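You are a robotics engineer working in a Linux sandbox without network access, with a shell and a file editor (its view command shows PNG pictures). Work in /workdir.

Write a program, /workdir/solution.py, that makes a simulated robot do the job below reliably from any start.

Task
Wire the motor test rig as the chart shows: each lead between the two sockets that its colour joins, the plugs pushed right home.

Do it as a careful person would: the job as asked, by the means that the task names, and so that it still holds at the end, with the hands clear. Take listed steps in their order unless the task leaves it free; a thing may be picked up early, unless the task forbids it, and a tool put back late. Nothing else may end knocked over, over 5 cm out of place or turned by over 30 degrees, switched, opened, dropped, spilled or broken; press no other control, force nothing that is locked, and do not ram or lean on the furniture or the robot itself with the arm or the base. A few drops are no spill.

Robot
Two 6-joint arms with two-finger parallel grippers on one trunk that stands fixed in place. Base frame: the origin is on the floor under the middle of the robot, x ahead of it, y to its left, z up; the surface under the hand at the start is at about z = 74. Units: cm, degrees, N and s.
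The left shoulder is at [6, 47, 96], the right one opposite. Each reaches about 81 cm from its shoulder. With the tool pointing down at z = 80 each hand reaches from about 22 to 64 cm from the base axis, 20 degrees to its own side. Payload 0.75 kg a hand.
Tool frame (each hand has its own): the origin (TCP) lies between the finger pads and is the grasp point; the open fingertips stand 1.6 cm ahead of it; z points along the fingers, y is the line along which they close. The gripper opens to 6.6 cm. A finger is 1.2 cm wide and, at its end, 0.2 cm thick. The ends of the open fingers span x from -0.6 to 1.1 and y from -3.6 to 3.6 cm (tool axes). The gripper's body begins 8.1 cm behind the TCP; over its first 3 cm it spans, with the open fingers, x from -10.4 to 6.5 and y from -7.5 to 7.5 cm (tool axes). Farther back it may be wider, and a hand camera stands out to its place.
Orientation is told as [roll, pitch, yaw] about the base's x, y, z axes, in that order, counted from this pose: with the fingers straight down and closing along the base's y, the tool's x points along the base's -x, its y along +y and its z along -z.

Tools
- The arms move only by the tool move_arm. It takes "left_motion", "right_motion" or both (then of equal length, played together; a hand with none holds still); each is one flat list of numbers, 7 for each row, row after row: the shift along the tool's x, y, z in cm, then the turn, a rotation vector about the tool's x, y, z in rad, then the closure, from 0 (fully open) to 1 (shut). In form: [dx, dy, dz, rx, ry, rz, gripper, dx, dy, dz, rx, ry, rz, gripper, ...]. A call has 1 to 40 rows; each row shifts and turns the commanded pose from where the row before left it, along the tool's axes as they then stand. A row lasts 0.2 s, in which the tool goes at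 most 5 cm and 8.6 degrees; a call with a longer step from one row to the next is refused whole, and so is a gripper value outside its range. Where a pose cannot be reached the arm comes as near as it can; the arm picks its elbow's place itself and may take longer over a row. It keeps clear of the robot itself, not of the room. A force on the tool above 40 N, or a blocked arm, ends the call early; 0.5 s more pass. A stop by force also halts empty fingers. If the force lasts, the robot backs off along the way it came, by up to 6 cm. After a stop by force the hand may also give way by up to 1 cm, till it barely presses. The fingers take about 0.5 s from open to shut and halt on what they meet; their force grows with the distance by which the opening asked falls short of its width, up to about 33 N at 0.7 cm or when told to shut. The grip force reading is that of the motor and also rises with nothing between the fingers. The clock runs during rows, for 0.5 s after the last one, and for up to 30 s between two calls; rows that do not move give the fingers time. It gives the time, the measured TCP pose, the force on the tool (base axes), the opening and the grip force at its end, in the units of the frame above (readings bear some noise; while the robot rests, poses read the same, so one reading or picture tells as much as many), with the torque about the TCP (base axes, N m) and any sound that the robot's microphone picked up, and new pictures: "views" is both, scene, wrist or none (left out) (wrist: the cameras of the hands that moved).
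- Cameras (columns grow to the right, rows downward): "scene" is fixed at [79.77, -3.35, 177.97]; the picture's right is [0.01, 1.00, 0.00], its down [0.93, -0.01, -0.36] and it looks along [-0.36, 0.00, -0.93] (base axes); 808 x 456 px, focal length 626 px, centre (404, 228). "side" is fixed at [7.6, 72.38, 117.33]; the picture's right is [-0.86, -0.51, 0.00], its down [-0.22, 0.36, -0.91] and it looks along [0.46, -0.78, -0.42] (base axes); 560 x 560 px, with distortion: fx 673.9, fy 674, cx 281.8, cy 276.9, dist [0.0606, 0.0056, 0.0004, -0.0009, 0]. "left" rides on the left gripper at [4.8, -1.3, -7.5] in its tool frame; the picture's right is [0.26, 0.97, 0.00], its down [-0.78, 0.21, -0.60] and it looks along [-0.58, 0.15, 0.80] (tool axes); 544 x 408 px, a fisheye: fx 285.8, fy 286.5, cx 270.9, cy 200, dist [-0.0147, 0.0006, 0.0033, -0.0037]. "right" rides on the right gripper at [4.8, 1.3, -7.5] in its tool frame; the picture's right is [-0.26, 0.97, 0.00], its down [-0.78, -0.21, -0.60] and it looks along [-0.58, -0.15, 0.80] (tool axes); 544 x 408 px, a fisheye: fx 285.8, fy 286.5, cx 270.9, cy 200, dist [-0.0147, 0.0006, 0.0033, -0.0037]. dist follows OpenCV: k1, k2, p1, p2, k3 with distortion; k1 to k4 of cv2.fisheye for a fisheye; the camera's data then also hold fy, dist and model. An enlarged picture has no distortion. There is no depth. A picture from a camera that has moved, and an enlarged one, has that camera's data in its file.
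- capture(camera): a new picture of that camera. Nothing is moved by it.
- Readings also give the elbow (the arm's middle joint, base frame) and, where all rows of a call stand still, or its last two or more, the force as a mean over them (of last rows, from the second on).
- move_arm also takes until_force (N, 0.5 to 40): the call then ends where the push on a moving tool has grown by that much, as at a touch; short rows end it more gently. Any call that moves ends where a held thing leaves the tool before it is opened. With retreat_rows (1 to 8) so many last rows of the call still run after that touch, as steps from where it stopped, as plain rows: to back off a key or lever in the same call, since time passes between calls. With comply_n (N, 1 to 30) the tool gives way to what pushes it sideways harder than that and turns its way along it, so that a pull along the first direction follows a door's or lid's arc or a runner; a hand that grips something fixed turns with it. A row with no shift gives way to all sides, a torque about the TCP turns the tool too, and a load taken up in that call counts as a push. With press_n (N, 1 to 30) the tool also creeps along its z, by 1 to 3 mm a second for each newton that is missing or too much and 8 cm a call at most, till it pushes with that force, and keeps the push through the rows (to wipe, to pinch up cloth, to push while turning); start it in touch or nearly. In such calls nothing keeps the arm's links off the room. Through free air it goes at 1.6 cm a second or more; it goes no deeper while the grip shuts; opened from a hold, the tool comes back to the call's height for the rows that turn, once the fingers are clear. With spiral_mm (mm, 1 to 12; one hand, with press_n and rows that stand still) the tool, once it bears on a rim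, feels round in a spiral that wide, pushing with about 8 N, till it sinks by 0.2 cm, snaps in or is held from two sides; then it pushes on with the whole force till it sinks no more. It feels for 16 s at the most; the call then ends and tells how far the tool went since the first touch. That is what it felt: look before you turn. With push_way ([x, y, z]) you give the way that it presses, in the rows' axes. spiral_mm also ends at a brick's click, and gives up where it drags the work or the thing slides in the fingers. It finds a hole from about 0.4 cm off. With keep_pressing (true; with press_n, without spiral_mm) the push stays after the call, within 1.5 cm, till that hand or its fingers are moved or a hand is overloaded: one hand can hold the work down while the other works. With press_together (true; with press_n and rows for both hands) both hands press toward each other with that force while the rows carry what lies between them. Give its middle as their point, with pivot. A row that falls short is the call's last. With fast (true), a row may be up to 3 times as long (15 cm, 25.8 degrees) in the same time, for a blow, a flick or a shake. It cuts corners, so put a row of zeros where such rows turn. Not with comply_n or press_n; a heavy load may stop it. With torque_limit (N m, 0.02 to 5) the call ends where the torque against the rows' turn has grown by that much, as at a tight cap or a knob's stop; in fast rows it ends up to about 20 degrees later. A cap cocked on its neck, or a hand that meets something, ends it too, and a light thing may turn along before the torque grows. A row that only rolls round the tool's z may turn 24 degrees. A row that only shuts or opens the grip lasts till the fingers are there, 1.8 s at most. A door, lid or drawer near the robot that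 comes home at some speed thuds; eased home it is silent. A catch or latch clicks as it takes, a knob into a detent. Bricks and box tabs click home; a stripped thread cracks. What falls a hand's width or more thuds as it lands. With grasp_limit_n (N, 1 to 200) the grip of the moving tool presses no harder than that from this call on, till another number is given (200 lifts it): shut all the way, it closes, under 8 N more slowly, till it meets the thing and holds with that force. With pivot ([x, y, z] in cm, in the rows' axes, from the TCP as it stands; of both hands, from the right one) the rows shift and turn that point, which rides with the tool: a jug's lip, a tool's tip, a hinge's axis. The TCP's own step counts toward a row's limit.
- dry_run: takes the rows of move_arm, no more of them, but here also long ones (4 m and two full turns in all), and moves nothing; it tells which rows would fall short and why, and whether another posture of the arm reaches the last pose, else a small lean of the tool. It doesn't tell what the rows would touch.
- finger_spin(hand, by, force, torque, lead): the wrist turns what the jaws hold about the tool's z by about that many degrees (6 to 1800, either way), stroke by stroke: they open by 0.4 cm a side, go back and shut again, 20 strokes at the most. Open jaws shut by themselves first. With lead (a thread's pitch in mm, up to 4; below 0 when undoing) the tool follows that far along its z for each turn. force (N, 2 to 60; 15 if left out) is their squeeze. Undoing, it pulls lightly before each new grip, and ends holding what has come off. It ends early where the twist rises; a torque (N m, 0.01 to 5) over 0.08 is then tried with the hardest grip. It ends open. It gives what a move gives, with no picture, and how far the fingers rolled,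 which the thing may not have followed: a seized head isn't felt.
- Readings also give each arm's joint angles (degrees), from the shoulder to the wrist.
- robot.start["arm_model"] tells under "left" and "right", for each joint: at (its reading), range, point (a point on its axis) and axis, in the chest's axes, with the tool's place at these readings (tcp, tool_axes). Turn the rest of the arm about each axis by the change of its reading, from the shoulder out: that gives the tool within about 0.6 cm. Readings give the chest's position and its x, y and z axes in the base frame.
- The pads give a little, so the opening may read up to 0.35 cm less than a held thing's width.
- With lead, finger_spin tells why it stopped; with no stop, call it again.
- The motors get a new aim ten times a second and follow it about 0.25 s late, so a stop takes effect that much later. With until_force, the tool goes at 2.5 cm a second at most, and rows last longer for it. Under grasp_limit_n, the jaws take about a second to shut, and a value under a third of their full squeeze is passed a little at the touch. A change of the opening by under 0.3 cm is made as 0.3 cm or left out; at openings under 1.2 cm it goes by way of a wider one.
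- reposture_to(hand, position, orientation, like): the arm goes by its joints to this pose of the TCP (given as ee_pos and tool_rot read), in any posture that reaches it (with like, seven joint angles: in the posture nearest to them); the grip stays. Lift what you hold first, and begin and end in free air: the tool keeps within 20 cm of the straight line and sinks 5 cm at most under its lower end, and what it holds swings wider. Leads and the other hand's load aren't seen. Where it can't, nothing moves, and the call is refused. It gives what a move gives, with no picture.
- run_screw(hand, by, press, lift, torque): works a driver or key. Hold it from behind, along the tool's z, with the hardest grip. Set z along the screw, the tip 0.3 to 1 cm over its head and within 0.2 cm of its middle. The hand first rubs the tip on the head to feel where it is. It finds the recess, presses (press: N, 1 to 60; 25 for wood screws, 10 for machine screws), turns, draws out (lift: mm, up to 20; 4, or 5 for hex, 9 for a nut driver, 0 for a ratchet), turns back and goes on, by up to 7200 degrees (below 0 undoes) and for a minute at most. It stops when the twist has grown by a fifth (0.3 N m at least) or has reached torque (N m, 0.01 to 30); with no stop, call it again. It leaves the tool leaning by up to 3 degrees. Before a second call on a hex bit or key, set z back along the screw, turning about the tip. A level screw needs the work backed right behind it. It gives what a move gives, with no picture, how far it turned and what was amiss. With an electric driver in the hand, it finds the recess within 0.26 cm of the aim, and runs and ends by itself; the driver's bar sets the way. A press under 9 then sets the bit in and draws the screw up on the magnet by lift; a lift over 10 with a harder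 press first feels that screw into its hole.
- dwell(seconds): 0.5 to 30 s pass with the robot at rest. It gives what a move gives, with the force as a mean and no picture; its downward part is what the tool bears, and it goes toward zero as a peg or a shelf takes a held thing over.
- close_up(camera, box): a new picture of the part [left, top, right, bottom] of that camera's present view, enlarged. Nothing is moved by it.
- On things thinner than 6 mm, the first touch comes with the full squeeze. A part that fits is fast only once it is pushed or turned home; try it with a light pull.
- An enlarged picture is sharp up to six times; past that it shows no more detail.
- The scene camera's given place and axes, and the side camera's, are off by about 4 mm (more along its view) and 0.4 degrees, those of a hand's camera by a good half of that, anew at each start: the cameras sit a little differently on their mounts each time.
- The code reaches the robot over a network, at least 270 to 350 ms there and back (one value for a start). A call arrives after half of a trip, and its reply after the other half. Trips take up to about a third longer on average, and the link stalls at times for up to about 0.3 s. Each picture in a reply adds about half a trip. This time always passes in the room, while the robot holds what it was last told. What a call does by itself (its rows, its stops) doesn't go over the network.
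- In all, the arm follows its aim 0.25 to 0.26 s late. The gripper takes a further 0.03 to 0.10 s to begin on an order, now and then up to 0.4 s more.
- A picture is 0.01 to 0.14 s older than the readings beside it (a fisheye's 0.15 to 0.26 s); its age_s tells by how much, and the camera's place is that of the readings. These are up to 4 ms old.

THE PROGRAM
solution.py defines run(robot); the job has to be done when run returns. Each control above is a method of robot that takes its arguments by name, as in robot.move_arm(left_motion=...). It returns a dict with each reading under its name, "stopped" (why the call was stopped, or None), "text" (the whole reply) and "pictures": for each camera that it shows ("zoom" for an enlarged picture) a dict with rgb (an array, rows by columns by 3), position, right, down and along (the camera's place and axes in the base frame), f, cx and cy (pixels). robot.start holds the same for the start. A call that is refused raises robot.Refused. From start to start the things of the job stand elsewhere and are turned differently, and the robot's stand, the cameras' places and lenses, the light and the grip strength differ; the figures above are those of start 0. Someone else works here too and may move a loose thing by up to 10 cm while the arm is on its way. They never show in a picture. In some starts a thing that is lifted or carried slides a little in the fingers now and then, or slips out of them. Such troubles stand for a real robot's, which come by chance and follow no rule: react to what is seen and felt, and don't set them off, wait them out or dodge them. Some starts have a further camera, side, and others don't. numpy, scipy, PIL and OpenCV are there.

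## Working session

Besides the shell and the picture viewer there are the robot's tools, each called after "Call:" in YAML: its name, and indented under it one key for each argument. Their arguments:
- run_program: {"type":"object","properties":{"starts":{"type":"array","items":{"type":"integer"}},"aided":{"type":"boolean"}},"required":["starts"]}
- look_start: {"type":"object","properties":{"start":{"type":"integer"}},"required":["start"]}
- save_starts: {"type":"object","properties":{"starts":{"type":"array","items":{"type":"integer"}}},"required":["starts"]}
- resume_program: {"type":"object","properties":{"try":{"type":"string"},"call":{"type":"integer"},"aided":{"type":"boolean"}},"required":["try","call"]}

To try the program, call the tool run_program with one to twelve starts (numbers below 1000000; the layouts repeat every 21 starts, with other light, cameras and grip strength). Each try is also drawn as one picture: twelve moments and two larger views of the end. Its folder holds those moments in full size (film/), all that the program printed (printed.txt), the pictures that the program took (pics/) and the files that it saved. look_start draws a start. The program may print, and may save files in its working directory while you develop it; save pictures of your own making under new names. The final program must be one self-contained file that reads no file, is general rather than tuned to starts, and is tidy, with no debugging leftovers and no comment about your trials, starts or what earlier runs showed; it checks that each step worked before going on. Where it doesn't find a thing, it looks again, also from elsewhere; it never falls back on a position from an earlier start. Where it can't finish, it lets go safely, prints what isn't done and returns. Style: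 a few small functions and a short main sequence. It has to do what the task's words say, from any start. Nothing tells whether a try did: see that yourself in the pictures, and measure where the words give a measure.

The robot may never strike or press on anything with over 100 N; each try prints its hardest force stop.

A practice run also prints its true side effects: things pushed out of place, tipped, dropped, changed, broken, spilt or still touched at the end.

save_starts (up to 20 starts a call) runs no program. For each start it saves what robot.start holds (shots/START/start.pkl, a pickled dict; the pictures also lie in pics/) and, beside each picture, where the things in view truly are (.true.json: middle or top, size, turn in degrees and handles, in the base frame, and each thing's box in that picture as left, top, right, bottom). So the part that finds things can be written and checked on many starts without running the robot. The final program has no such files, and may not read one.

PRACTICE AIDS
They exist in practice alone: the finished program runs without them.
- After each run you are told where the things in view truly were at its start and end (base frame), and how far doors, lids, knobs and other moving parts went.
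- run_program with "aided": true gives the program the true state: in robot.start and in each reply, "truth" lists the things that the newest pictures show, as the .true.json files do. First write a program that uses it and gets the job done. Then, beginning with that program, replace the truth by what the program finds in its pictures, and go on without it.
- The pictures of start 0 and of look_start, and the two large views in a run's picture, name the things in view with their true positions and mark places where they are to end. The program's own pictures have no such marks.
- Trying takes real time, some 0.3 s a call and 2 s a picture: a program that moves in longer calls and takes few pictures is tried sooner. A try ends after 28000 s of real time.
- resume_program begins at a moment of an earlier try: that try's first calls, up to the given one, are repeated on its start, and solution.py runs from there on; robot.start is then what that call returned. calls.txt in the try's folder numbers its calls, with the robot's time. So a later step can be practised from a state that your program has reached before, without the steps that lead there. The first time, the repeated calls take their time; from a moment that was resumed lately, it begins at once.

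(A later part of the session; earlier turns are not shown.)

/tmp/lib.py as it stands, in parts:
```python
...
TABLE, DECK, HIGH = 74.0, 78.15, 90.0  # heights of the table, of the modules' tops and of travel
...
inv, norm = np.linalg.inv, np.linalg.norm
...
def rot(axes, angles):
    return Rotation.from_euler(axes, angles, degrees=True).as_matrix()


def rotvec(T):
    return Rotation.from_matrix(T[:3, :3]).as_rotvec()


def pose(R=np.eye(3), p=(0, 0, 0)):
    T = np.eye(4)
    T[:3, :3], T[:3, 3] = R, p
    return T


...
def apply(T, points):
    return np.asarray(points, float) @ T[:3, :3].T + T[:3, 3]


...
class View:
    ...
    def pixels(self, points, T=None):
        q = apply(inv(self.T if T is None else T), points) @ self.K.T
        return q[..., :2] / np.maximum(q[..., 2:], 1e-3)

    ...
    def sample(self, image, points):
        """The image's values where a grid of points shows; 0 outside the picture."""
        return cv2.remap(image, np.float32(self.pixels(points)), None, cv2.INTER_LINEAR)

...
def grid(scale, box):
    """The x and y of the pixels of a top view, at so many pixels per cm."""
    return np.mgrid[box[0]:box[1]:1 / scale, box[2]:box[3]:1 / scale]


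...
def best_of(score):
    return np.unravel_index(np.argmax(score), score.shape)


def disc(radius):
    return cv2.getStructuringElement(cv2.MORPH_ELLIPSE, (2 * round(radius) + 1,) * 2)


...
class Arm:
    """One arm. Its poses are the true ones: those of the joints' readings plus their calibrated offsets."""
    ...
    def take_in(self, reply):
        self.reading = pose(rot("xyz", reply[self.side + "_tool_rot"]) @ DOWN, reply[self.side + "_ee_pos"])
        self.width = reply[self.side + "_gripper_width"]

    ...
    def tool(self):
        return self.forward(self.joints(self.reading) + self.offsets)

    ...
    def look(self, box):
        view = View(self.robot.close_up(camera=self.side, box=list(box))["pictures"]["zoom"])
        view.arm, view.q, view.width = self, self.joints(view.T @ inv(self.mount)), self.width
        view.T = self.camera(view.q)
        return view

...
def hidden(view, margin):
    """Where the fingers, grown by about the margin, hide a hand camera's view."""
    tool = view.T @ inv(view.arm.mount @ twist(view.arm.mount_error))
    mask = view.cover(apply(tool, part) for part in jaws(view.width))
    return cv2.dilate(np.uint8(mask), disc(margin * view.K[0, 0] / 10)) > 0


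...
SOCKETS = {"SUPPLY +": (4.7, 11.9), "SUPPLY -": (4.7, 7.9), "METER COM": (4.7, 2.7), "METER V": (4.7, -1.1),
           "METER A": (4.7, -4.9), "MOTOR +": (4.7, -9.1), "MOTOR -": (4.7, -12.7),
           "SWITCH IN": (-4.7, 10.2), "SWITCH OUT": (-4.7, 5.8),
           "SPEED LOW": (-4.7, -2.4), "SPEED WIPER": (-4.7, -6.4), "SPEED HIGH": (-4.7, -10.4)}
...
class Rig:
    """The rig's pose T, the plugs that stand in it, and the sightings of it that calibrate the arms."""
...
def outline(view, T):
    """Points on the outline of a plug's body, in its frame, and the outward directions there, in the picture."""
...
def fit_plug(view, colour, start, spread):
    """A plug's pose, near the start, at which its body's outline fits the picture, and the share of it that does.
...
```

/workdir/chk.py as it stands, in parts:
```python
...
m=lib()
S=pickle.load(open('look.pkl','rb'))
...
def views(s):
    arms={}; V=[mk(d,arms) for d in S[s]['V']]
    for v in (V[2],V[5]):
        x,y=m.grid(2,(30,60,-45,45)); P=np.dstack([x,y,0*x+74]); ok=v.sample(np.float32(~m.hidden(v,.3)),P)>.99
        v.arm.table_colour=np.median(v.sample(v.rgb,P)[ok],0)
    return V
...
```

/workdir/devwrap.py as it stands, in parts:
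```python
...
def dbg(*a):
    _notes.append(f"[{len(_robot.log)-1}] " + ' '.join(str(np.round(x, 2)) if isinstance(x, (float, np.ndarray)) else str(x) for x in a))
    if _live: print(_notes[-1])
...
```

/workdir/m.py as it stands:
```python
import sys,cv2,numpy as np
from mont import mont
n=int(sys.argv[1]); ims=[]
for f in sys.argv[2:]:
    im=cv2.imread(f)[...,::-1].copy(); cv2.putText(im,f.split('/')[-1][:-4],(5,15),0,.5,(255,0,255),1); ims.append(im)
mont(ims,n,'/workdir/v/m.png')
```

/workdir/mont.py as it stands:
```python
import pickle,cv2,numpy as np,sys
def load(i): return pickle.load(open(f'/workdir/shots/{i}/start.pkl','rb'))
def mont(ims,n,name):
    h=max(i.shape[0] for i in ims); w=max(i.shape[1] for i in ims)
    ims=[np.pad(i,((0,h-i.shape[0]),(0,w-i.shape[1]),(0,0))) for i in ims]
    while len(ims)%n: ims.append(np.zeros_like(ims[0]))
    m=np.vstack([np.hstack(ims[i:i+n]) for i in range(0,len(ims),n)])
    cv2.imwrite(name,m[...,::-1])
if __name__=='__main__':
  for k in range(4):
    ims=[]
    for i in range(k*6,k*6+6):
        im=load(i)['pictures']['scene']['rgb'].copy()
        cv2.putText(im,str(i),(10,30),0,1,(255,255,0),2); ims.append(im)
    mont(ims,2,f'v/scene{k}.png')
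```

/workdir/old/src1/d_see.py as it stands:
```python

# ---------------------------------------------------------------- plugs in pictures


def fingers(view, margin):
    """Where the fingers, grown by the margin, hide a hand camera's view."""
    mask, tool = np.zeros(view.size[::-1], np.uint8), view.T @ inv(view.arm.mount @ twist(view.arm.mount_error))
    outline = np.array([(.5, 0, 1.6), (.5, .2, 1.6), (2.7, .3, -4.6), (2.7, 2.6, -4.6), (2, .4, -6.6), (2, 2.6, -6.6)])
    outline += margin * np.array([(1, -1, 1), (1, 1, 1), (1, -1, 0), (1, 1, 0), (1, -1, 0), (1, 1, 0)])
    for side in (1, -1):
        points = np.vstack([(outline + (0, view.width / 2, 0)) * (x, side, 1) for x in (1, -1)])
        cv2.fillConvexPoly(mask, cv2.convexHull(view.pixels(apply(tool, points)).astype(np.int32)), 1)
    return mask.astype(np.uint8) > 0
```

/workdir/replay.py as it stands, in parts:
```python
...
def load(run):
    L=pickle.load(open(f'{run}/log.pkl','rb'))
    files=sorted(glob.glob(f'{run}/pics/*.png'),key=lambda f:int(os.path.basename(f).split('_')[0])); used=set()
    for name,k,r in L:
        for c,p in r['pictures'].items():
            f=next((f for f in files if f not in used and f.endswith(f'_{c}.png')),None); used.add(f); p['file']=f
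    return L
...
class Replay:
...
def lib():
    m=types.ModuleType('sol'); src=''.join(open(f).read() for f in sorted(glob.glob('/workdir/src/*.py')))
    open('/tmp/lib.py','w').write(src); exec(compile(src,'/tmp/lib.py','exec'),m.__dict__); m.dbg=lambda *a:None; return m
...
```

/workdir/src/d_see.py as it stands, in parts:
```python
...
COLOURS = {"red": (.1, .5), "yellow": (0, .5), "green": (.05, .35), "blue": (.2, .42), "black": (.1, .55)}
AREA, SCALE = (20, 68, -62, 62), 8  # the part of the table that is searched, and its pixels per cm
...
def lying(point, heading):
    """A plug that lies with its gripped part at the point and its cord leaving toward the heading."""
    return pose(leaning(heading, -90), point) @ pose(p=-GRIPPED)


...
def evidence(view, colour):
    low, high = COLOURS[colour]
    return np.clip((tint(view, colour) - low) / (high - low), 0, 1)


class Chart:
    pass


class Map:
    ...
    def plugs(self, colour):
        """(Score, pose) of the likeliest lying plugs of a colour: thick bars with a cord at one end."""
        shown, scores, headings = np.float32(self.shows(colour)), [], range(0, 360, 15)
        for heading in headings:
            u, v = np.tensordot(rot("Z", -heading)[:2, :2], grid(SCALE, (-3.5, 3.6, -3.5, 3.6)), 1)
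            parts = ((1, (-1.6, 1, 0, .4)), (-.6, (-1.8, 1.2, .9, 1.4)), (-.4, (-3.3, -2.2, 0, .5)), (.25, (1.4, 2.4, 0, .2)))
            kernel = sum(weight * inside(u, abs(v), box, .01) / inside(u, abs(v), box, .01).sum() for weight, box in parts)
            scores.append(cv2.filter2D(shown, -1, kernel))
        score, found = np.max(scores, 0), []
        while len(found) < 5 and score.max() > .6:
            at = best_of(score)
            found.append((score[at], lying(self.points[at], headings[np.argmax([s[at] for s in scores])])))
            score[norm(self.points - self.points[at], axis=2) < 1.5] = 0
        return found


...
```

View /workdir/start0/pics/000_scene.png

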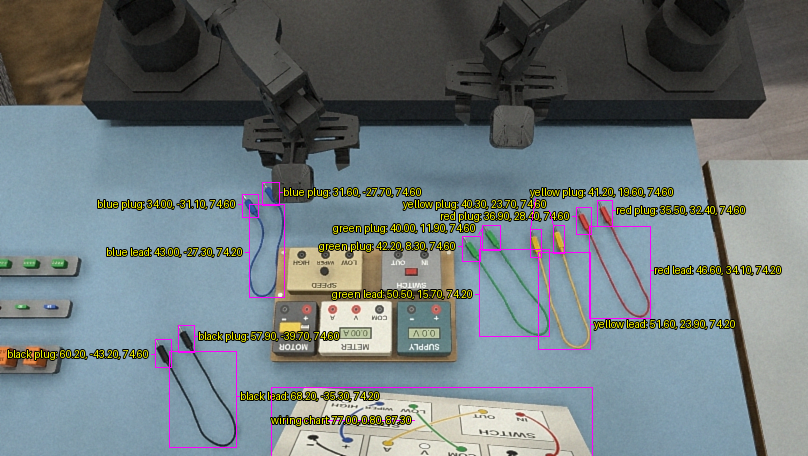

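```bash
cd /workdir && ls runs/010_start3 runs/010_start3/pics runs/009_start0 runs/009_start0/pics; cat runs/009_start0/notes.txt; cat old/e7.py; cat runs/009_start0/calls.txt | cut -c1-150 | tail -50
```

```text
runs/009_start0:
calls.txt
film
film.png
log.pkl
notes.txt
pics
printed.txt
solution.py

runs/009_start0/pics:
000_left.json
000_left.png
000_right.json
000_right.png
000_scene.json
000_scene.png
000_side.json
000_side.png
005_zoom.json
005_zoom.png
007_zoom.json
007_zoom.png
010_zoom.json
010_zoom.png
012_zoom.json
012_zoom.png
016_zoom.json
016_zoom.png
019_zoom.json
019_zoom.png
021_zoom.json
021_zoom.png
024_zoom.json
024_zoom.png
031_zoom.json
031_zoom.png
034_zoom.json
034_zoom.png
036_zoom.json
036_zoom.png
038_zoom.json
038_zoom.png
047_zoom.json
047_zoom.png
048_zoom.json
048_zoom.png
053_zoom.json
053_zoom.png
056_zoom.json
056_zoom.png
058_zoom.json
058_zoom.png
060_zoom.json
060_zoom.png
068_zoom.json
068_zoom.png
070_zoom.json
070_zoom.png
073_zoom.json
073_zoom.png
075_zoom.json
075_zoom.png
083_zoom.json
083_zoom.png
085_zoom.json
085_zoom.png
087_zoom.json
087_zoom.png
090_zoom.json
090_zoom.png
092_zoom.json
092_zoom.png

runs/010_start3:
calls.txt
film
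film.png
log.pkl
notes.txt
pics
printed.txt
solution.py

runs/010_start3/pics:
000_left.json
000_left.png
000_right.json
000_right.png
000_scene.json
000_scene.png
000_side.json
000_side.png
005_zoom.json
005_zoom.png
008_zoom.json
008_zoom.png
010_zoom.json
010_zoom.png
013_zoom.json
013_zoom.png
015_zoom.json
015_zoom.png
018_zoom.json
018_zoom.png
022_zoom.json
022_zoom.png
025_zoom.json
025_zoom.png
027_zoom.json
027_zoom.png
030_zoom.json
030_zoom.png
032_zoom.json
032_zoom.png
035_zoom.json
035_zoom.png
039_zoom.json
039_zoom.png
042_zoom.json
042_zoom.png
044_zoom.json
044_zoom.png
047_zoom.json
047_zoom.png
049_zoom.json
049_zoom.png
052_zoom.json
052_zoom.png
[4] left 6 12
[6] left 7 8
[8] left 1 11
[10] left 0 9
[13] right 0 10
[15] right 0 9
[17] right 0 11
[19] right 0 9
[20] 0.86
[20] 12
[20] 8
[20] 11
[20] 9
[20] 10
[20] 9
[20] 11
[20] 9
[20] 36
[20] 33
[20] 41
[20] 31
[20] 39
[20] 35
[20] 39
[20] 34
[20] 0.51 [ 50.47 -10.64  78.06] [-0.45  0.54 -0.39  0.59 -3.78  1.63] [ 0.    0.    0.    0.01 -0.25  0.41] [-0.7   0.28  0.05  0.8  -3.17 -1.04] [ 0.    0.    0.   -0.02 -0.03  0.13]
[22] settle [-0.03  0.23 -0.  ]
[23] settle [-0.07  0.23 -0.  ]
[24] settle [0.12 0.   0.  ]
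[26] [-0.21  0.12  0.17] [-1.5  0.1 -2. ] t: 55.2
left_ee_pos: [42.93, 20.27, 76.91]
left_tool_rot: [3.0, 43.7, 14.3]
left_wrist_force: [-1.5, 0.1, -2.0]
left_wrist_torque: [-0.11, -0.19, 0.1]
left_gripper_width: 2.6
left_grip_force: 0.1
left_joint angles: [25.7, 62.0, 0.0, 54.7, 24.2, 100.3, 35.0]
left_elbow: [32.4, 34.31, 104.79]
right_ee
[28] 1.01 [-0.22  0.14  0.22]
[33] settle [-0.22 -0.14 -0.94]
[34] settle [-0.19 -0.25  0.22]
[35] settle [0.04 0.   0.15]
[36] settle [0.07 0.01 0.17]
[38] 23 [ 0.   -0.02  0.03]
[40] [0.03 0.02 0.25] [-2.8  6.5  3. ] [0.34 0.39 0.67]
[41] [ 0.01  0.01 -0.14] [-2.6  5.9  2.7] [0.33 0.38 0.79]
[42] [ 0.04 -0.01 -0.33] [-3.3  3.7  4.1] [0.37 0.36 1.11]
[44] [-1.32  0.09 -2.66] [-1.1  1.6 -0.5] stopped in row 3 (left hand): the held thing left the tool; the commanded pose is now the measured one t: 92.5
left_ee_pos: [44.22, -2.88, 80.06]
left_tool_rot: [0.6, -51.5, -11.2]
left_wrist_force: [-1.1, 1.6, -0.5]
left_mean force: [-1.16, 0.97, 10.44]
left_wrist_torque: [-0.12, 0.1, -0.1]
left_gripper_width: 0.0
left_grip_force: 25.4
left_joint angles: [64.1, 52.8, 0.0, 71.5, -68.0, 42.7, 100.9]
left_elbow: [18.01, 22.31, 109.42]
right_ee_pos: [29.96, -29.98, 99.82]
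right_tool_rot: [0.5, 0.0, -0.1]
right_wrist_force: [-0.9, 0.7, 0.0]
right_mean force: [-0.07, 0.03, -0.05]
right_wrist_torque: [-0.02, 0.01, -0.02]
right_gripper_width: 6.6
right_grip_force: 0.0
right_joint angles: [35.1, -11.1, 0.0, 114.2, 0.4, 76.7, 35.1]
right_elbow: [6.11, -47.01, 126.59]
left joints allow a turn about the tool's z of: [270.0, -70.0]
the left tool went since the first touch: [-1.45, 0.19, -2.29]
chest position: [-0.01, 0.02, 96.01]
chest axes: [[1.0, 0.0, 0.0], [0.0, 1.0, 0.0], [0.0, 0.0, 1.0]]
stopped in row 3 (left hand): the held thing left the tool; the commanded pose is now the measured one
[46] [-1.72 -0.16 -2.69] [-1.7  0.   0.5]
[52] settle [-0.1   0.18 -0.  ]
[53] settle [-0.11  0.21 -0.  ]
[54] settle [ 0.    0.01 -0.  ]
[56] [-0.31  0.15 -0.51] [0.1 0.  0.4] t: 110.6
left_ee_pos: [38.33, 28.95, 76.23]
left_tool_rot: [1.9, 43.9, 21.0]
left_wrist_force: [0.1, 0.0, 0.4]
left_wrist_torque: [0.02, -0.13, 0.06]
left_gripper_width: 2.63
left_grip_force: 0.9
left_joint angles: [16.8, 47.8, 0.0, 87.0, 23.6, 84.0, 26.1]
left_elbow: [31.1, 39.39, 111.81]
right_ee_
[58] 1.04 [-0.31  0.15 -0.5 ]
[63] settle [-0.16  0.03 -0.37]
[64] settle [-0.09 -0.04  0.04]
[65] settle [-0.1  -0.05  0.11]
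[66] settle [-0.02 -0.01  0.14]
[68] 6 [-0.06 -0.06  0.02]
[70] [ 0.25  0.01 -2.05] [-1.5  3.1  1.8] stopped in row 3 (left hand): it sank and bears again, or is held from two sides; the commanded pose is now the measured one t: 131.8
left_ee_pos: [54.98, 3.26, 80.53]
left_tool_rot: [0.9, -51.5, -10.9]
left_wrist_force: [-1.5, 3.1, 1.8]
left_mean force: [-2.28, 2.46, 8.44]
left_wrist_torque: [-0.13, -0.1, -0.16]
left_gripper_width: 1.04
left_grip_force: 32.5
left_joint angles: [50.7, 53.7, 0.0, 68.6, -67.5, 33.7, 91.2]
left_elbow: [23.5, 25.6, 109.0]
right_ee_pos: [29.96, -29.97, 99.82]
right_tool_rot: [0.5, 0.0, -0.1]
right_wrist_force: [0.2, 0.9, -0.5]
right_mean force: [-0.05, -0.04, 0.06]
right_wrist_torque: [0.0, -0.02, -0.02]
right_gripper_width: 6.6
right_grip_force: 0.0
right_joint angles: [35.1, -11.1, 0.0, 114.2, 0.4, 76.7, 35.1]
right_elbow: [6.11, -47.01, 126.59]
left joints allow a turn about the tool's z of: [260.0, -80.0]
the left tool went since the first touch: [0.26, 0.0, -1.6]
chest position: [-0.02, 0.02, 96.01]
chest axes: [[1.0, 0.0, 0.0001], [0.0, 1.0, 0.0], [-0.0001, 0.0, 1.0]]
heard: snap
stopped in row 3 (left hand): it sank and bears again, or is held from two sides; the commanded pose is now the measured one
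[72] [ 0.24  0.01 -2.05] [ 0.2  1.1 -0.4]
def run(robot):
    global rig, arms
    arms = [Arm(robot, s) for s in ("left", "right")]
    rig = survey(robot, arms)
    arm = arms[0]
    sh=rig.T[:3,3]-(49.3,-10.2,78)
    G=np.array([0,0,1.3])
    for mode,(c,az,name,hd) in enumerate((((41.2,19.6,74.55),12,'SWITCH OUT',-15),((36.9,28.4,74.55),19,'SUPPLY +',-15))):
        c=np.array(c)+sh
        u=rot('Z',az)[:,0]; R=leaning(az,-40)
        T=pose(R,c+0.75*u-R@G)
        arm.grip=.6
        arm.swing(shifted(T,8*UP))
        arm.slide(shifted(T,1.5*UP)); settle(arm,shifted(T,1.5*UP),(1,1,0),.15)
        arm.look(NEAR)
        arm.nudge(-3*UP,until_force=6); dbg(arm.tool[:3,3]-T[:3,3],arm.force,arm.reply['text'][:300])
        arm.look(NEAR)
        arm.open_to(0); dbg(arm.width,arm.tool[:3,3]-T[:3,3])
        arm.look(NEAR)
        arm.slide(shifted(T,12*UP),rest=1)
        arm.look((210,50,330,200))
        R=leaning(hd,50); S=rig.socket(name)
        H=pose(R,S+3.4*UP-R@G)
        arm.swing(shifted(H,9*UP))
        arm.slide(shifted(H,.5*UP),rest=1); settle(arm,shifted(H,.5*UP))
        v=arm.look(NEAR); T0=v.T; dbg(rig.align(v,1.5),(v.T-T0)[:3,3])
        arm.look((210,50,330,200))
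        if mode==0:
            for i in range(3):
                arm.nudge(-.5*UP); dbg(arm.tool[:3,3]-H[:3,3],arm.force,(arm.reading-arm.aim)[:3,3])
            arm.look((210,50,330,200))
        way=[float(v) for v in arm.tool[:3,:3].T@-UP]
        arm.play([],3,press_n=22,spiral_mm=4,push_way=way); dbg(arm.tool[:3,3]-H[:3,3],arm.force,arm.reply['stopped'],arm.reply['text'])
        arm.aim=arm.reading
        arm.look((210,50,330,200))
        arm.open_to(2.6); dbg(arm.tool[:3,3]-H[:3,3],arm.force)
        arm.look((210,50,330,200))
        arm.nudge(-4*arm.tool[:3,2],rest=1)
        arm.look(NEAR)
        arm.nudge(10*UP,3)
27 55.6 s close_up
28 57.2 s move_arm
29 57.6 s close_up
30 60.0 s move_arm
31 60.4 s close_up
32 64.3 s move_arm
33 66.4 s move_arm
34 67.5 s move_arm
35 68.5 s move_arm
36 69.6 s move_arm
37 70.6 s move_arm
38 71.0 s close_up
39 71.9 s close_up
40 73.1 s move_arm
41 74.2 s move_arm
42 75.3 s move_arm
43 75.6 s close_up
44 92.5 s move_arm
45 92.9 s close_up
46 94.5 s move_arm
47 94.9 s close_up
48 96.9 s move_arm
49 97.3 s close_up
50 99.1 s move_arm
51 103.8 s move_arm
52 105.5 s move_arm
53 106.6 s move_arm
54 107.7 s move_arm
55 108.0 s close_up
56 110.6 s move_arm
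57 110.9 s close_up
58 112.6 s move_arm
59 112.9 s close_up
60 115.6 s move_arm
61 116.0 s close_up
62 120.0 s move_arm
63 122.1 s move_arm
64 123.1 s move_arm
65 124.2 s move_arm
66 125.2 s move_arm
67 126.3 s move_arm
68 126.6 s close_up
69 127.3 s close_up
70 131.8 s move_arm
71 132.2 s close_up
72 133.8 s move_arm
73 134.2 s close_up
74 136.4 s move_arm
75 136.8 s close_up
76 138.6 s move_arm
```

```bash
cd /workdir && python3 - <<'E'
from replay import *
L=load('runs/009_start0')
for i,(n,k,r) in enumerate(L):
    if n=='close_up' and i>20: print(i,k,r['pictures']['zoom']['file'], r['pictures']['zoom']['f'])
E
cd runs/009_start0/pics; python3 ../../../m.py 3 068_zoom.png 075_zoom.png 085_zoom.png 087_zoom.png 090_zoom.png 092_zoom.png
```

```text
25 {'camera': 'left', 'box': [130, 0, 410, 240]} runs/009_start0/pics/031_zoom.png 406.2
27 {'camera': 'left', 'box': [130, 0, 410, 240]} runs/009_start0/pics/034_zoom.png 406.2
29 {'camera': 'left', 'box': [130, 0, 410, 240]} runs/009_start0/pics/036_zoom.png 406.2
31 {'camera': 'left', 'box': [210, 50, 330, 200]} runs/009_start0/pics/038_zoom.png 920.3
38 {'camera': 'left', 'box': [130, 0, 410, 240]} runs/009_start0/pics/047_zoom.png 406.2
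39 {'camera': 'left', 'box': [210, 50, 330, 200]} runs/009_start0/pics/048_zoom.png 920.3
43 {'camera': 'left', 'box': [210, 50, 330, 200]} runs/009_start0/pics/053_zoom.png 920.3
45 {'camera': 'left', 'box': [210, 50, 330, 200]} runs/009_start0/pics/056_zoom.png 920.3
47 {'camera': 'left', 'box': [210, 50, 330, 200]} runs/009_start0/pics/058_zoom.png 920.3
49 {'camera': 'left', 'box': [130, 0, 410, 240]} runs/009_start0/pics/060_zoom.png 406.2
55 {'camera': 'left', 'box': [130, 0, 410, 240]} runs/009_start0/pics/068_zoom.png 406.2
57 {'camera': 'left', 'box': [130, 0, 410, 240]} runs/009_start0/pics/070_zoom.png 406.2
59 {'camera': 'left', 'box': [130, 0, 410, 240]} runs/009_start0/pics/073_zoom.png 406.2
61 {'camera': 'left', 'box': [210, 50, 330, 200]} runs/009_start0/pics/075_zoom.png 920.3
68 {'camera': 'left', 'box': [130, 0, 410, 240]} runs/009_start0/pics/083_zoom.png 406.2
69 {'camera': 'left', 'box': [210, 50, 330, 200]} runs/009_start0/pics/085_zoom.png 920.3
71 {'camera': 'left', 'box': [210, 50, 330, 200]} runs/009_start0/pics/087_zoom.png 920.3
73 {'camera': 'left', 'box': [210, 50, 330, 200]} runs/009_start0/pics/090_zoom.png 920.3
75 {'camera': 'left', 'box': [130, 0, 410, 240]} runs/009_start0/pics/092_zoom.png 406.2
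```

View /workdir/v/m.png

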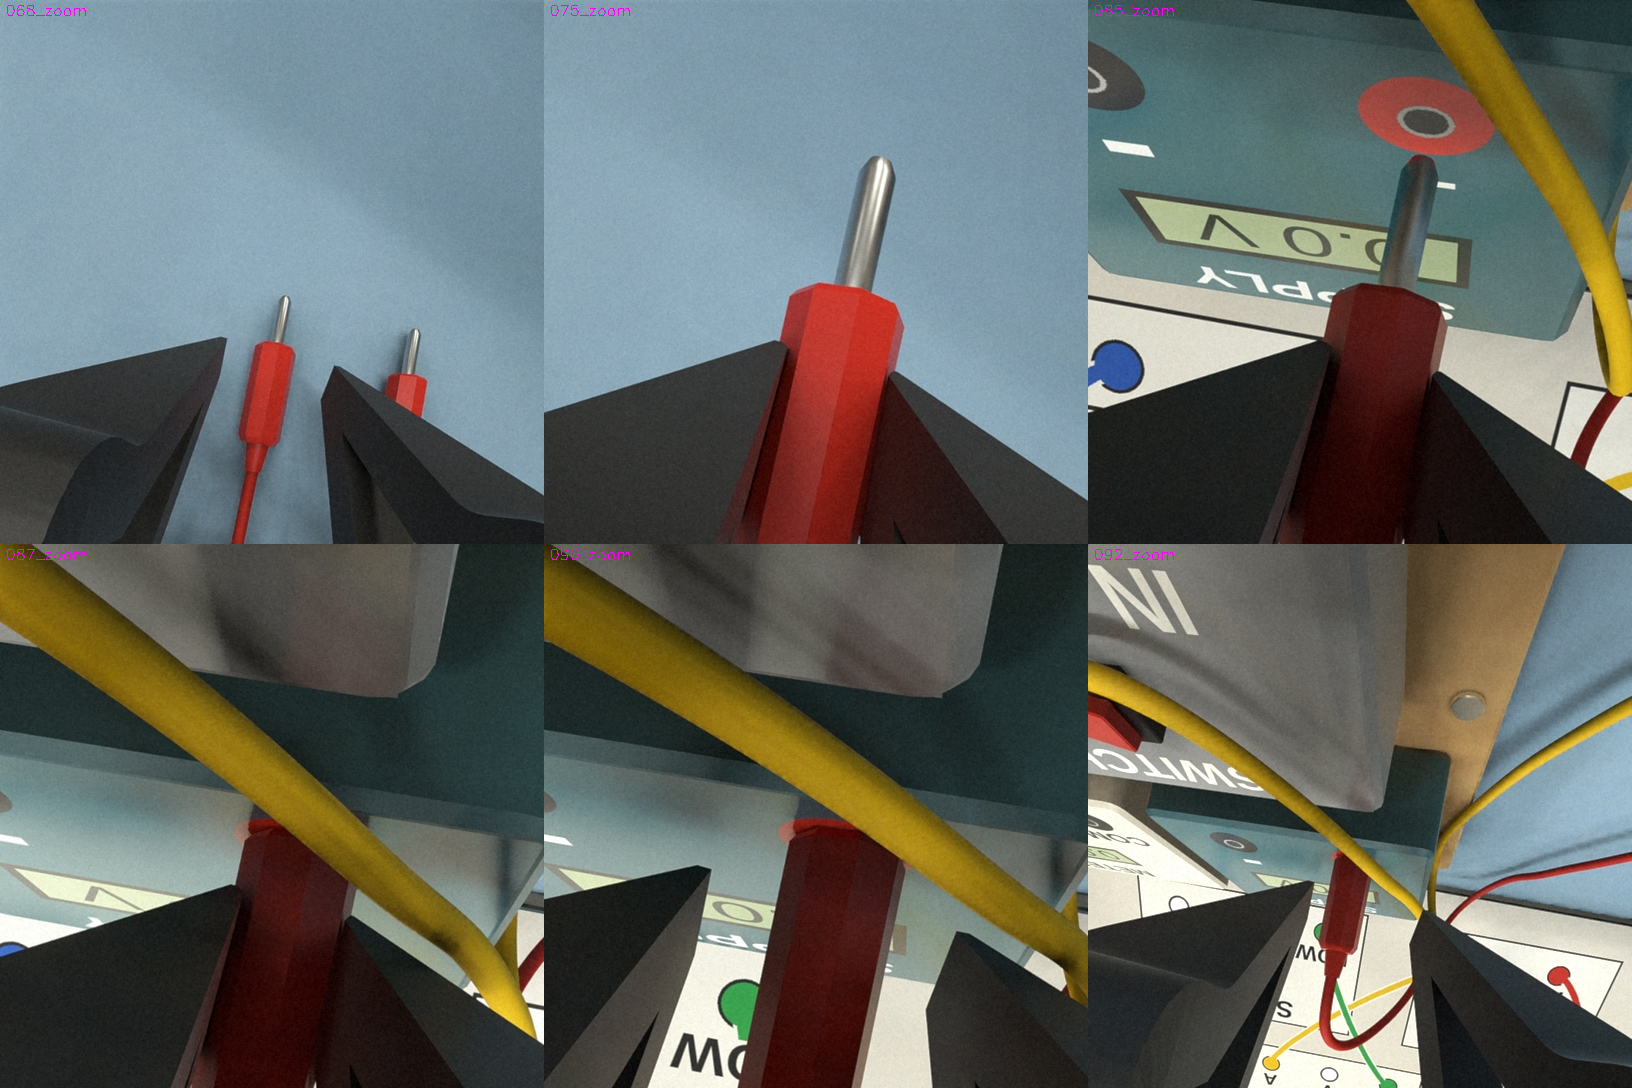

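```bash
cd /workdir && python3 - <<'E'
from chk import *
ims=[]
for s in (3,16,20):
    V=views(s); ims+= [V[0].rgb,V[3].rgb]
mont(ims[::2]+ims[1::2],3,'v/m.png')
import json,glob
for s in range(21):
    t=json.load(open(glob.glob(f'shots/{s}/pics/*scene.true.json')[0]))
    t=t if isinstance(t,list) else t.get('things',t)
    if s==0: print([ (x['name']) for x in t], [x for x in t if 'chart' in x['name'] or 'rig' in x['name']])
    c=[x for x in t if 'chart' in x['name']]; r=[x for x in t if 'rig' in x['name']]
    print(s,[(x.get('centre'),x.get('yaw'),x.get('size')) for x in c+r])
E
```

```text
['red lead', 'red plug', 'red plug', 'yellow lead', 'yellow plug', 'yellow plug', 'green lead', 'green plug', 'green plug', 'blue lead', 'blue plug', 'blue plug', 'black lead', 'black plug', 'black plug', 'wiring chart'] [{'name': 'wiring chart', 'centre': [77.0, 0.8, 87.3], 'size': [42.0, 19.3, 26.5], 'yaw': -94.0, 'tilt': 0, 'foot_top_z': [74.0, 100.5], 'box': [271, 387, 592, 456]}]
0 [([77.0, 0.8, 87.3], -94.0, [42.0, 19.3, 26.5])]
1 []
2 []
3 [([77.6, -7.8, 87.3], -99.0, [42.0, 19.3, 26.5])]
4 []
5 []
6 []
7 []
8 []
9 []
10 [([76.2, 10.2, 87.3], -87.0, [42.0, 19.3, 26.5])]
11 []
12 []
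13 [([78.7, 1.3, 87.3], -82.0, [42.0, 19.3, 26.5])]
14 []
15 []
16 []
17 [([77.0, -6.5, 87.3], -92.0, [42.0, 19.3, 26.5])]
18 []
19 []
20 []
```

View /workdir/v/m.png

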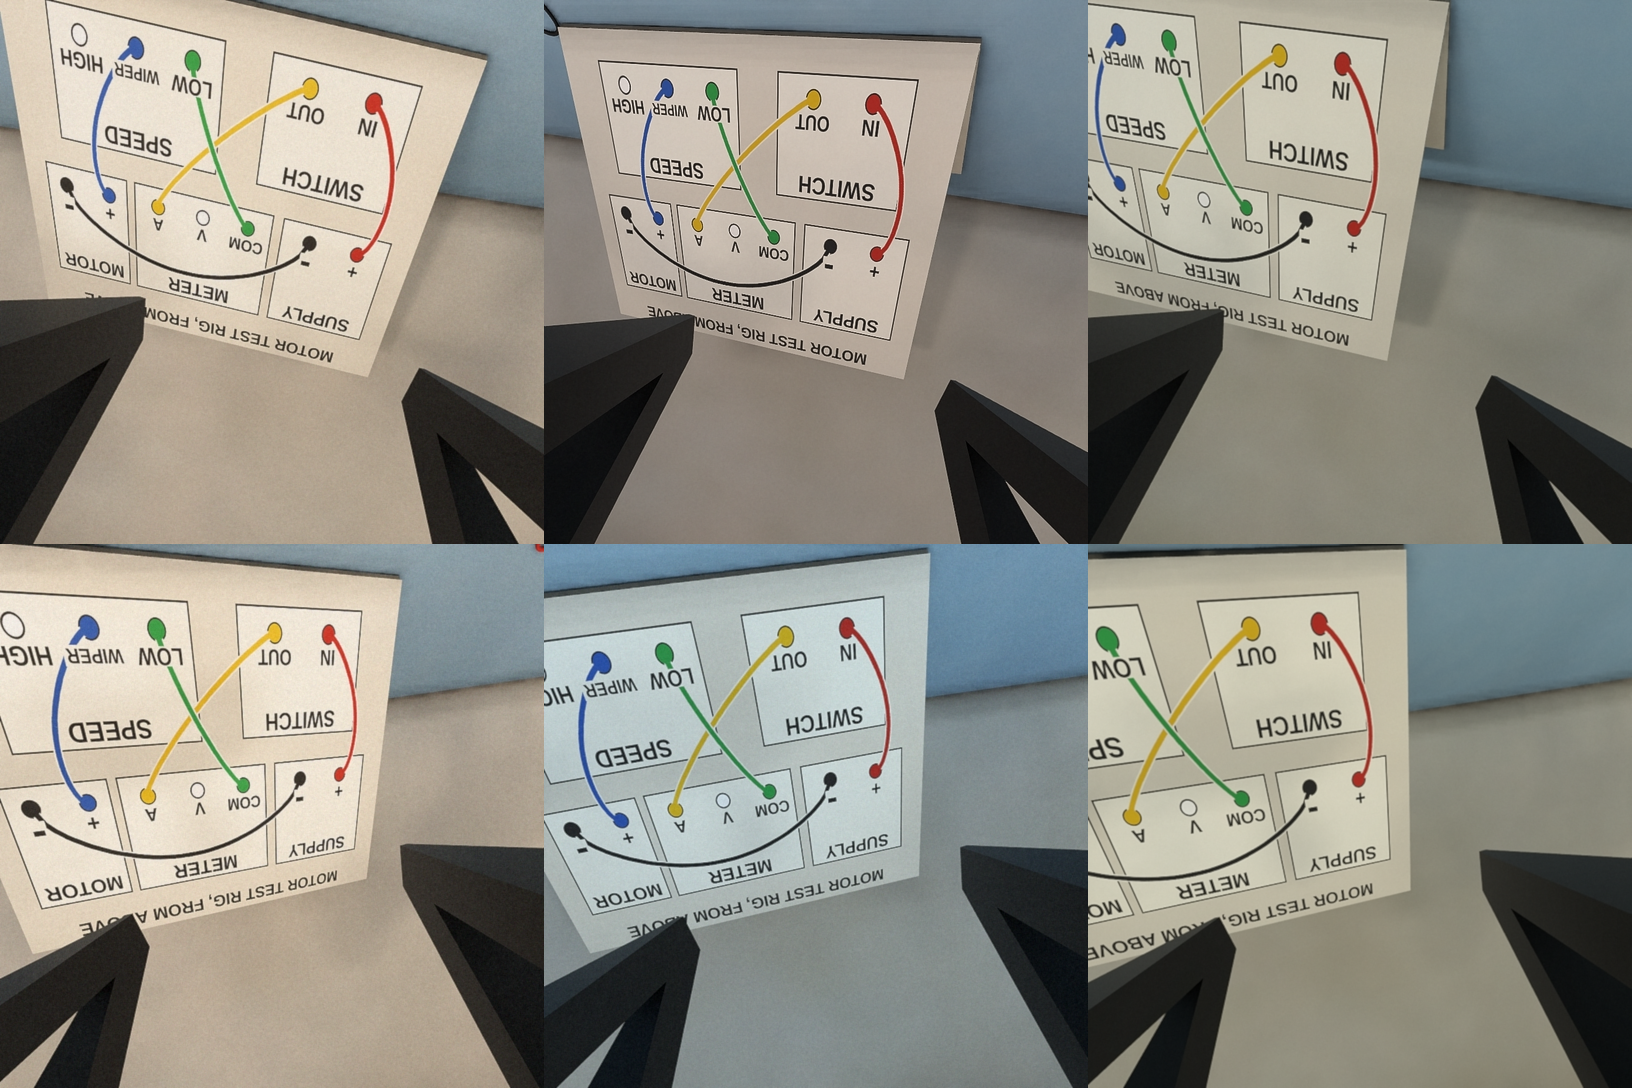

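```bash
cd /workdir && python3 - <<'E'
s=open('src/d_see.py').read()
s=s.replace('''class Chart:
    pass
''','''def maxima(score, points, apart, least, count):
    """The indices of the highest scores, best first, at points that lie so far apart."""
    score, found = score.copy(), []
    while len(found) < count and score.max() > least:
        found.append(best_of(score))
        score[norm(points - points[found[-1]], axis=2) < apart] = least
    return found


def wiring_in(view, rig):
    """The two sockets of each colour, from the dots on the chart (a plan of the rig), or None."""
    x, y = grid(SCALE, (0, 30, -40, 40))
    points = apply(rig.T @ pose(rot("Y", -65), (16, 0, TABLE - DECK)), np.dstack([x, y, 0 * x]))
    r, free = norm(grid(SCALE, (-2, 2.1, -2, 2.1)), axis=0), view.sample(np.float32(~hidden(view, .3)), points)
    core, rim, dots = r < .7, (r > 1.2) & (r < 1.8), []
    for colour in COLOURS:
        score = cv2.filter2D(view.sample(evidence(view, colour), points), -1, core / core.sum() - rim / rim.sum())
        dots += [(x[at] + 1j * y[at]) for at in maxima(score * cv2.erode(free, disc(SCALE)), points, 3, .4, 2)]
    if len(dots) < 2 * len(COLOURS):
        return None
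    dots, sockets = np.array(dots), np.array([complex(*xy) for xy in SOCKETS.values()])
    a, b = dots[list(best_of(abs(dots[:, None] - dots)))]
    plans = [p + (dots - a) * (q - p) / (b - a) for p, q in itertools.permutations(sockets, 2)]
    gaps = min((abs(plan[:, None] - sockets) for plan in plans if .5 < plan.std() / dots.std() < 1),
               key=lambda gaps: gaps.min(1).sum())
    names = [list(SOCKETS)[i] for i in gaps.argmin(1)]
    dbg("chart", gaps.min(1))
    if gaps.min(1).max() < 1.5 and len(set(names)) == len(names):
        return dict(zip(COLOURS, zip(names[::2], names[1::2])))
''')
s=s.replace('''        score, found = np.max(scores, 0), []
        while len(found) < 5 and score.max() > .6:
            at = best_of(score)
            found.append((score[at], lying(self.points[at], headings[np.argmax([s[at] for s in scores])])))
            score[norm(self.points - self.points[at], axis=2) < 1.5] = 0
        return found
''','''        score, heading = np.max(scores, 0), np.array(headings)[np.argmax(scores, 0)]
        return [(score[at], lying(self.points[at], heading[at])) for at in maxima(score, self.points, 3, .6, 5)]
''')
open('src/d_see.py','w').write(s)
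E
python3 - <<'E'
import sys; sys.path.insert(0,'/workdir')
from chk import *
m.dbg=lambda *a:print('   ',*a)
for s in S:
    V=views(s); rig=m.Rig(S[s]['T'],None)
    for v in (V[0],V[3]): 
        w=m.wiring_in(v,rig); print(s,w and {k:sorted(x) for k,x in w.items()})
E
```

```text
    chart [0.   1.01 0.71 0.23 0.19 0.9  0.14 0.39 0.   0.88]
3 {'red': ['SUPPLY +', 'SWITCH IN'], 'yellow': ['METER A', 'SWITCH OUT'], 'green': ['METER COM', 'SPEED LOW'], 'blue': ['MOTOR +', 'SPEED WIPER'], 'black': ['MOTOR -', 'SUPPLY -']}
    chart [0.   0.68 0.35 0.21 0.54 0.25 0.55 0.2  0.   0.43]
3 {'red': ['SUPPLY +', 'SWITCH IN'], 'yellow': ['METER A', 'SWITCH OUT'], 'green': ['METER COM', 'SPEED LOW'], 'blue': ['MOTOR +', 'SPEED WIPER'], 'black': ['MOTOR -', 'SUPPLY -']}
    chart [0.69 0.   0.79 0.23 0.99 0.26 1.1  0.26 0.24 0.  ]
5 {'red': ['SUPPLY +', 'SWITCH IN'], 'yellow': ['METER A', 'SWITCH OUT'], 'green': ['METER COM', 'SPEED LOW'], 'blue': ['MOTOR +', 'SPEED WIPER'], 'black': ['MOTOR -', 'SUPPLY -']}
5 None
    chart [0.5  0.   0.35 0.23 0.32 0.17 0.47 0.08 0.   0.14]
9 {'red': ['SUPPLY +', 'SWITCH IN'], 'yellow': ['METER A', 'SWITCH OUT'], 'green': ['METER COM', 'SPEED LOW'], 'blue': ['MOTOR +', 'SPEED WIPER'], 'black': ['MOTOR -', 'SUPPLY -']}
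    chart [0.   0.33 0.06 0.19 0.26 0.24 0.44 0.3  0.26 0.  ]
9 {'red': ['SUPPLY +', 'SWITCH IN'], 'yellow': ['METER A', 'SWITCH OUT'], 'green': ['METER COM', 'SPEED LOW'], 'blue': ['MOTOR +', 'SPEED WIPER'], 'black': ['MOTOR -', 'SUPPLY -']}
    chart [0.   0.74 0.51 0.07 0.08 0.67 0.32 0.23 0.   0.63]
15 {'red': ['SUPPLY +', 'SWITCH IN'], 'yellow': ['METER A', 'SWITCH OUT'], 'green': ['METER COM', 'SPEED LOW'], 'blue': ['MOTOR +', 'SPEED WIPER'], 'black': ['MOTOR -', 'SUPPLY -']}
    chart [0.   0.69 0.2  0.1  0.33 0.26 0.34 0.08 0.   0.41]
15 {'red': ['SUPPLY +', 'SWITCH IN'], 'yellow': ['METER A', 'SWITCH OUT'], 'green': ['METER COM', 'SPEED LOW'], 'blue': ['MOTOR +', 'SPEED WIPER'], 'black': ['MOTOR -', 'SUPPLY -']}
    chart [0.54 0.   0.77 0.2  0.91 0.19 1.04 0.25 0.15 0.  ]
16 {'red': ['SUPPLY +', 'SWITCH IN'], 'yellow': ['METER A', 'SWITCH OUT'], 'green': ['METER COM', 'SPEED LOW'], 'blue': ['MOTOR +', 'SPEED WIPER'], 'black': ['MOTOR -', 'SUPPLY -']}
    chart [0.   0.1  0.28 0.19 0.47 0.28 0.5  0.24 0.26 0.  ]
16 {'red': ['SUPPLY +', 'SWITCH IN'], 'yellow': ['METER A', 'SWITCH OUT'], 'green': ['METER COM', 'SPEED LOW'], 'blue': ['MOTOR +', 'SPEED WIPER'], 'black': ['MOTOR -', 'SUPPLY -']}
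    chart [0.   0.48 0.23 0.3  0.45 0.39 0.56 0.13 0.51 0.  ]
18 {'red': ['SUPPLY +', 'SWITCH IN'], 'yellow': ['METER A', 'SWITCH OUT'], 'green': ['METER COM', 'SPEED LOW'], 'blue': ['MOTOR +', 'SPEED WIPER'], 'black': ['MOTOR -', 'SUPPLY -']}
    chart [0.   0.28 0.25 0.37 0.45 0.42 0.48 0.28 0.4  0.  ]
18 {'red': ['SUPPLY +', 'SWITCH IN'], 'yellow': ['METER A', 'SWITCH OUT'], 'green': ['METER COM', 'SPEED LOW'], 'blue': ['MOTOR +', 'SPEED WIPER'], 'black': ['MOTOR -', 'SUPPLY -']}
19 None
    chart [0.   0.87 0.13 0.24 0.62 0.33 0.66 0.06 0.   0.66]
19 {'red': ['SUPPLY +', 'SWITCH IN'], 'yellow': ['METER A', 'SWITCH OUT'], 'green': ['METER COM', 'SPEED LOW'], 'blue': ['MOTOR +', 'SPEED WIPER'], 'black': ['MOTOR -', 'SUPPLY -']}
20 None
20 None
```

```bash
cd /workdir && cat > t_fit.py <<'E'
from replay import *
from mont import mont
m=lib()
R=Replay('runs/009_start0'); arm=m.Arm(R,'left'); arm.offsets=np.array([-0.45,0.54,-0.39,0.59,-3.78,1.63]); arm.mount_error=np.array([0,0,0,.01,-.25,.41])
def view(i):
    R.i=i-1; j=max(k for k in range(i) if R.L[k][0]=='move_arm'); arm.take_in(R.L[j][2]); return arm.look((0,0,1,1))
arm.table_colour=np.median(view(55).rgb[:250].reshape(-1,3),0); print(arm.table_colour)
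def draw(v,Ts):
    im=v.rgb.copy(); im[m.hidden(v,.05)]//=2
    for T,c in zip(Ts,((255,255,255),(0,255,255))):
        p,n=m.outline(v,T)
        for q in v.pixels(m.apply(T,np.r_[p,[(0,0,1.5)]])): cv2.circle(im,tuple(np.int32(q*8)),8,c,-1,shift=3)
    return im
sh=np.array([50.47,-10.64,78.06])-(49.3,-10.2,78); ims=[]
import time
for i,col,c,az in ((25,'yellow',(41.2,19.6,74.55),12),(55,'red',(36.9,28.4,74.55),19)):
    v=view(i); T0=m.lying(np.array(c)+sh+.65*m.rot('Z',az)[:,0]+(.2,-.15,0),az+8); t=time.time()
    T,q=m.fit_plug(v,col,T0,np.array([15,1,10,.03,.5,.5])); print(i,q,T[:3,3],np.degrees(np.arctan2(-T[1,2],-T[0,2])),time.time()-t); ims.append(draw(v,[T0,T]))
H=m.pose(m.rot('Y',50),(.3,0,1.2))@m.pose(p=-m.GRIPPED)
for i,col in ((31,'yellow'),(39,'yellow'),(61,'red'),(69,'red')):
    v=view(i); T0=arm.tool@H
    T,q=m.fit_plug(v,col,T0,np.array([2,8,3,.2,.15,.4])); D=m.inv(T0)@T; print(i,q,D[:3,3],np.degrees(m.rotvec(D)),m.apply(m.inv(T0)@T,(0,0,1.5))); ims.append(draw(v,[T0,T]))
mont(ims,3,'v/m.png')
E
python3 t_fit.py
```

```text
[128. 156. 171.]
25 0.7676767676767676 [41.51 18.92 74.58] 11.587621213910255 0.024895906448364258
55 0.7894736842105263 [37.28 27.7  74.6 ] 19.366399065091834 0.0178987979888916
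31 0.3090909090909091 [-1.1  -0.05 -0.39] [  0.23 -44.54   0.71] [-2.15 -0.06  0.68]
39 0.4095238095238095 [-1.16 -0.02 -0.39] [ -1.38 -44.61   0.62] [-2.22  0.01  0.68]
61 0.9863013698630136 [ 0.35 -0.06 -0.71] [ 0.33 -4.67  0.7 ] [ 0.23 -0.07  0.79]
69 0.30625 [-1.82  0.55  0.63] [-19.37 -34.83   0.16] [-2.66  1.01  1.78]
```

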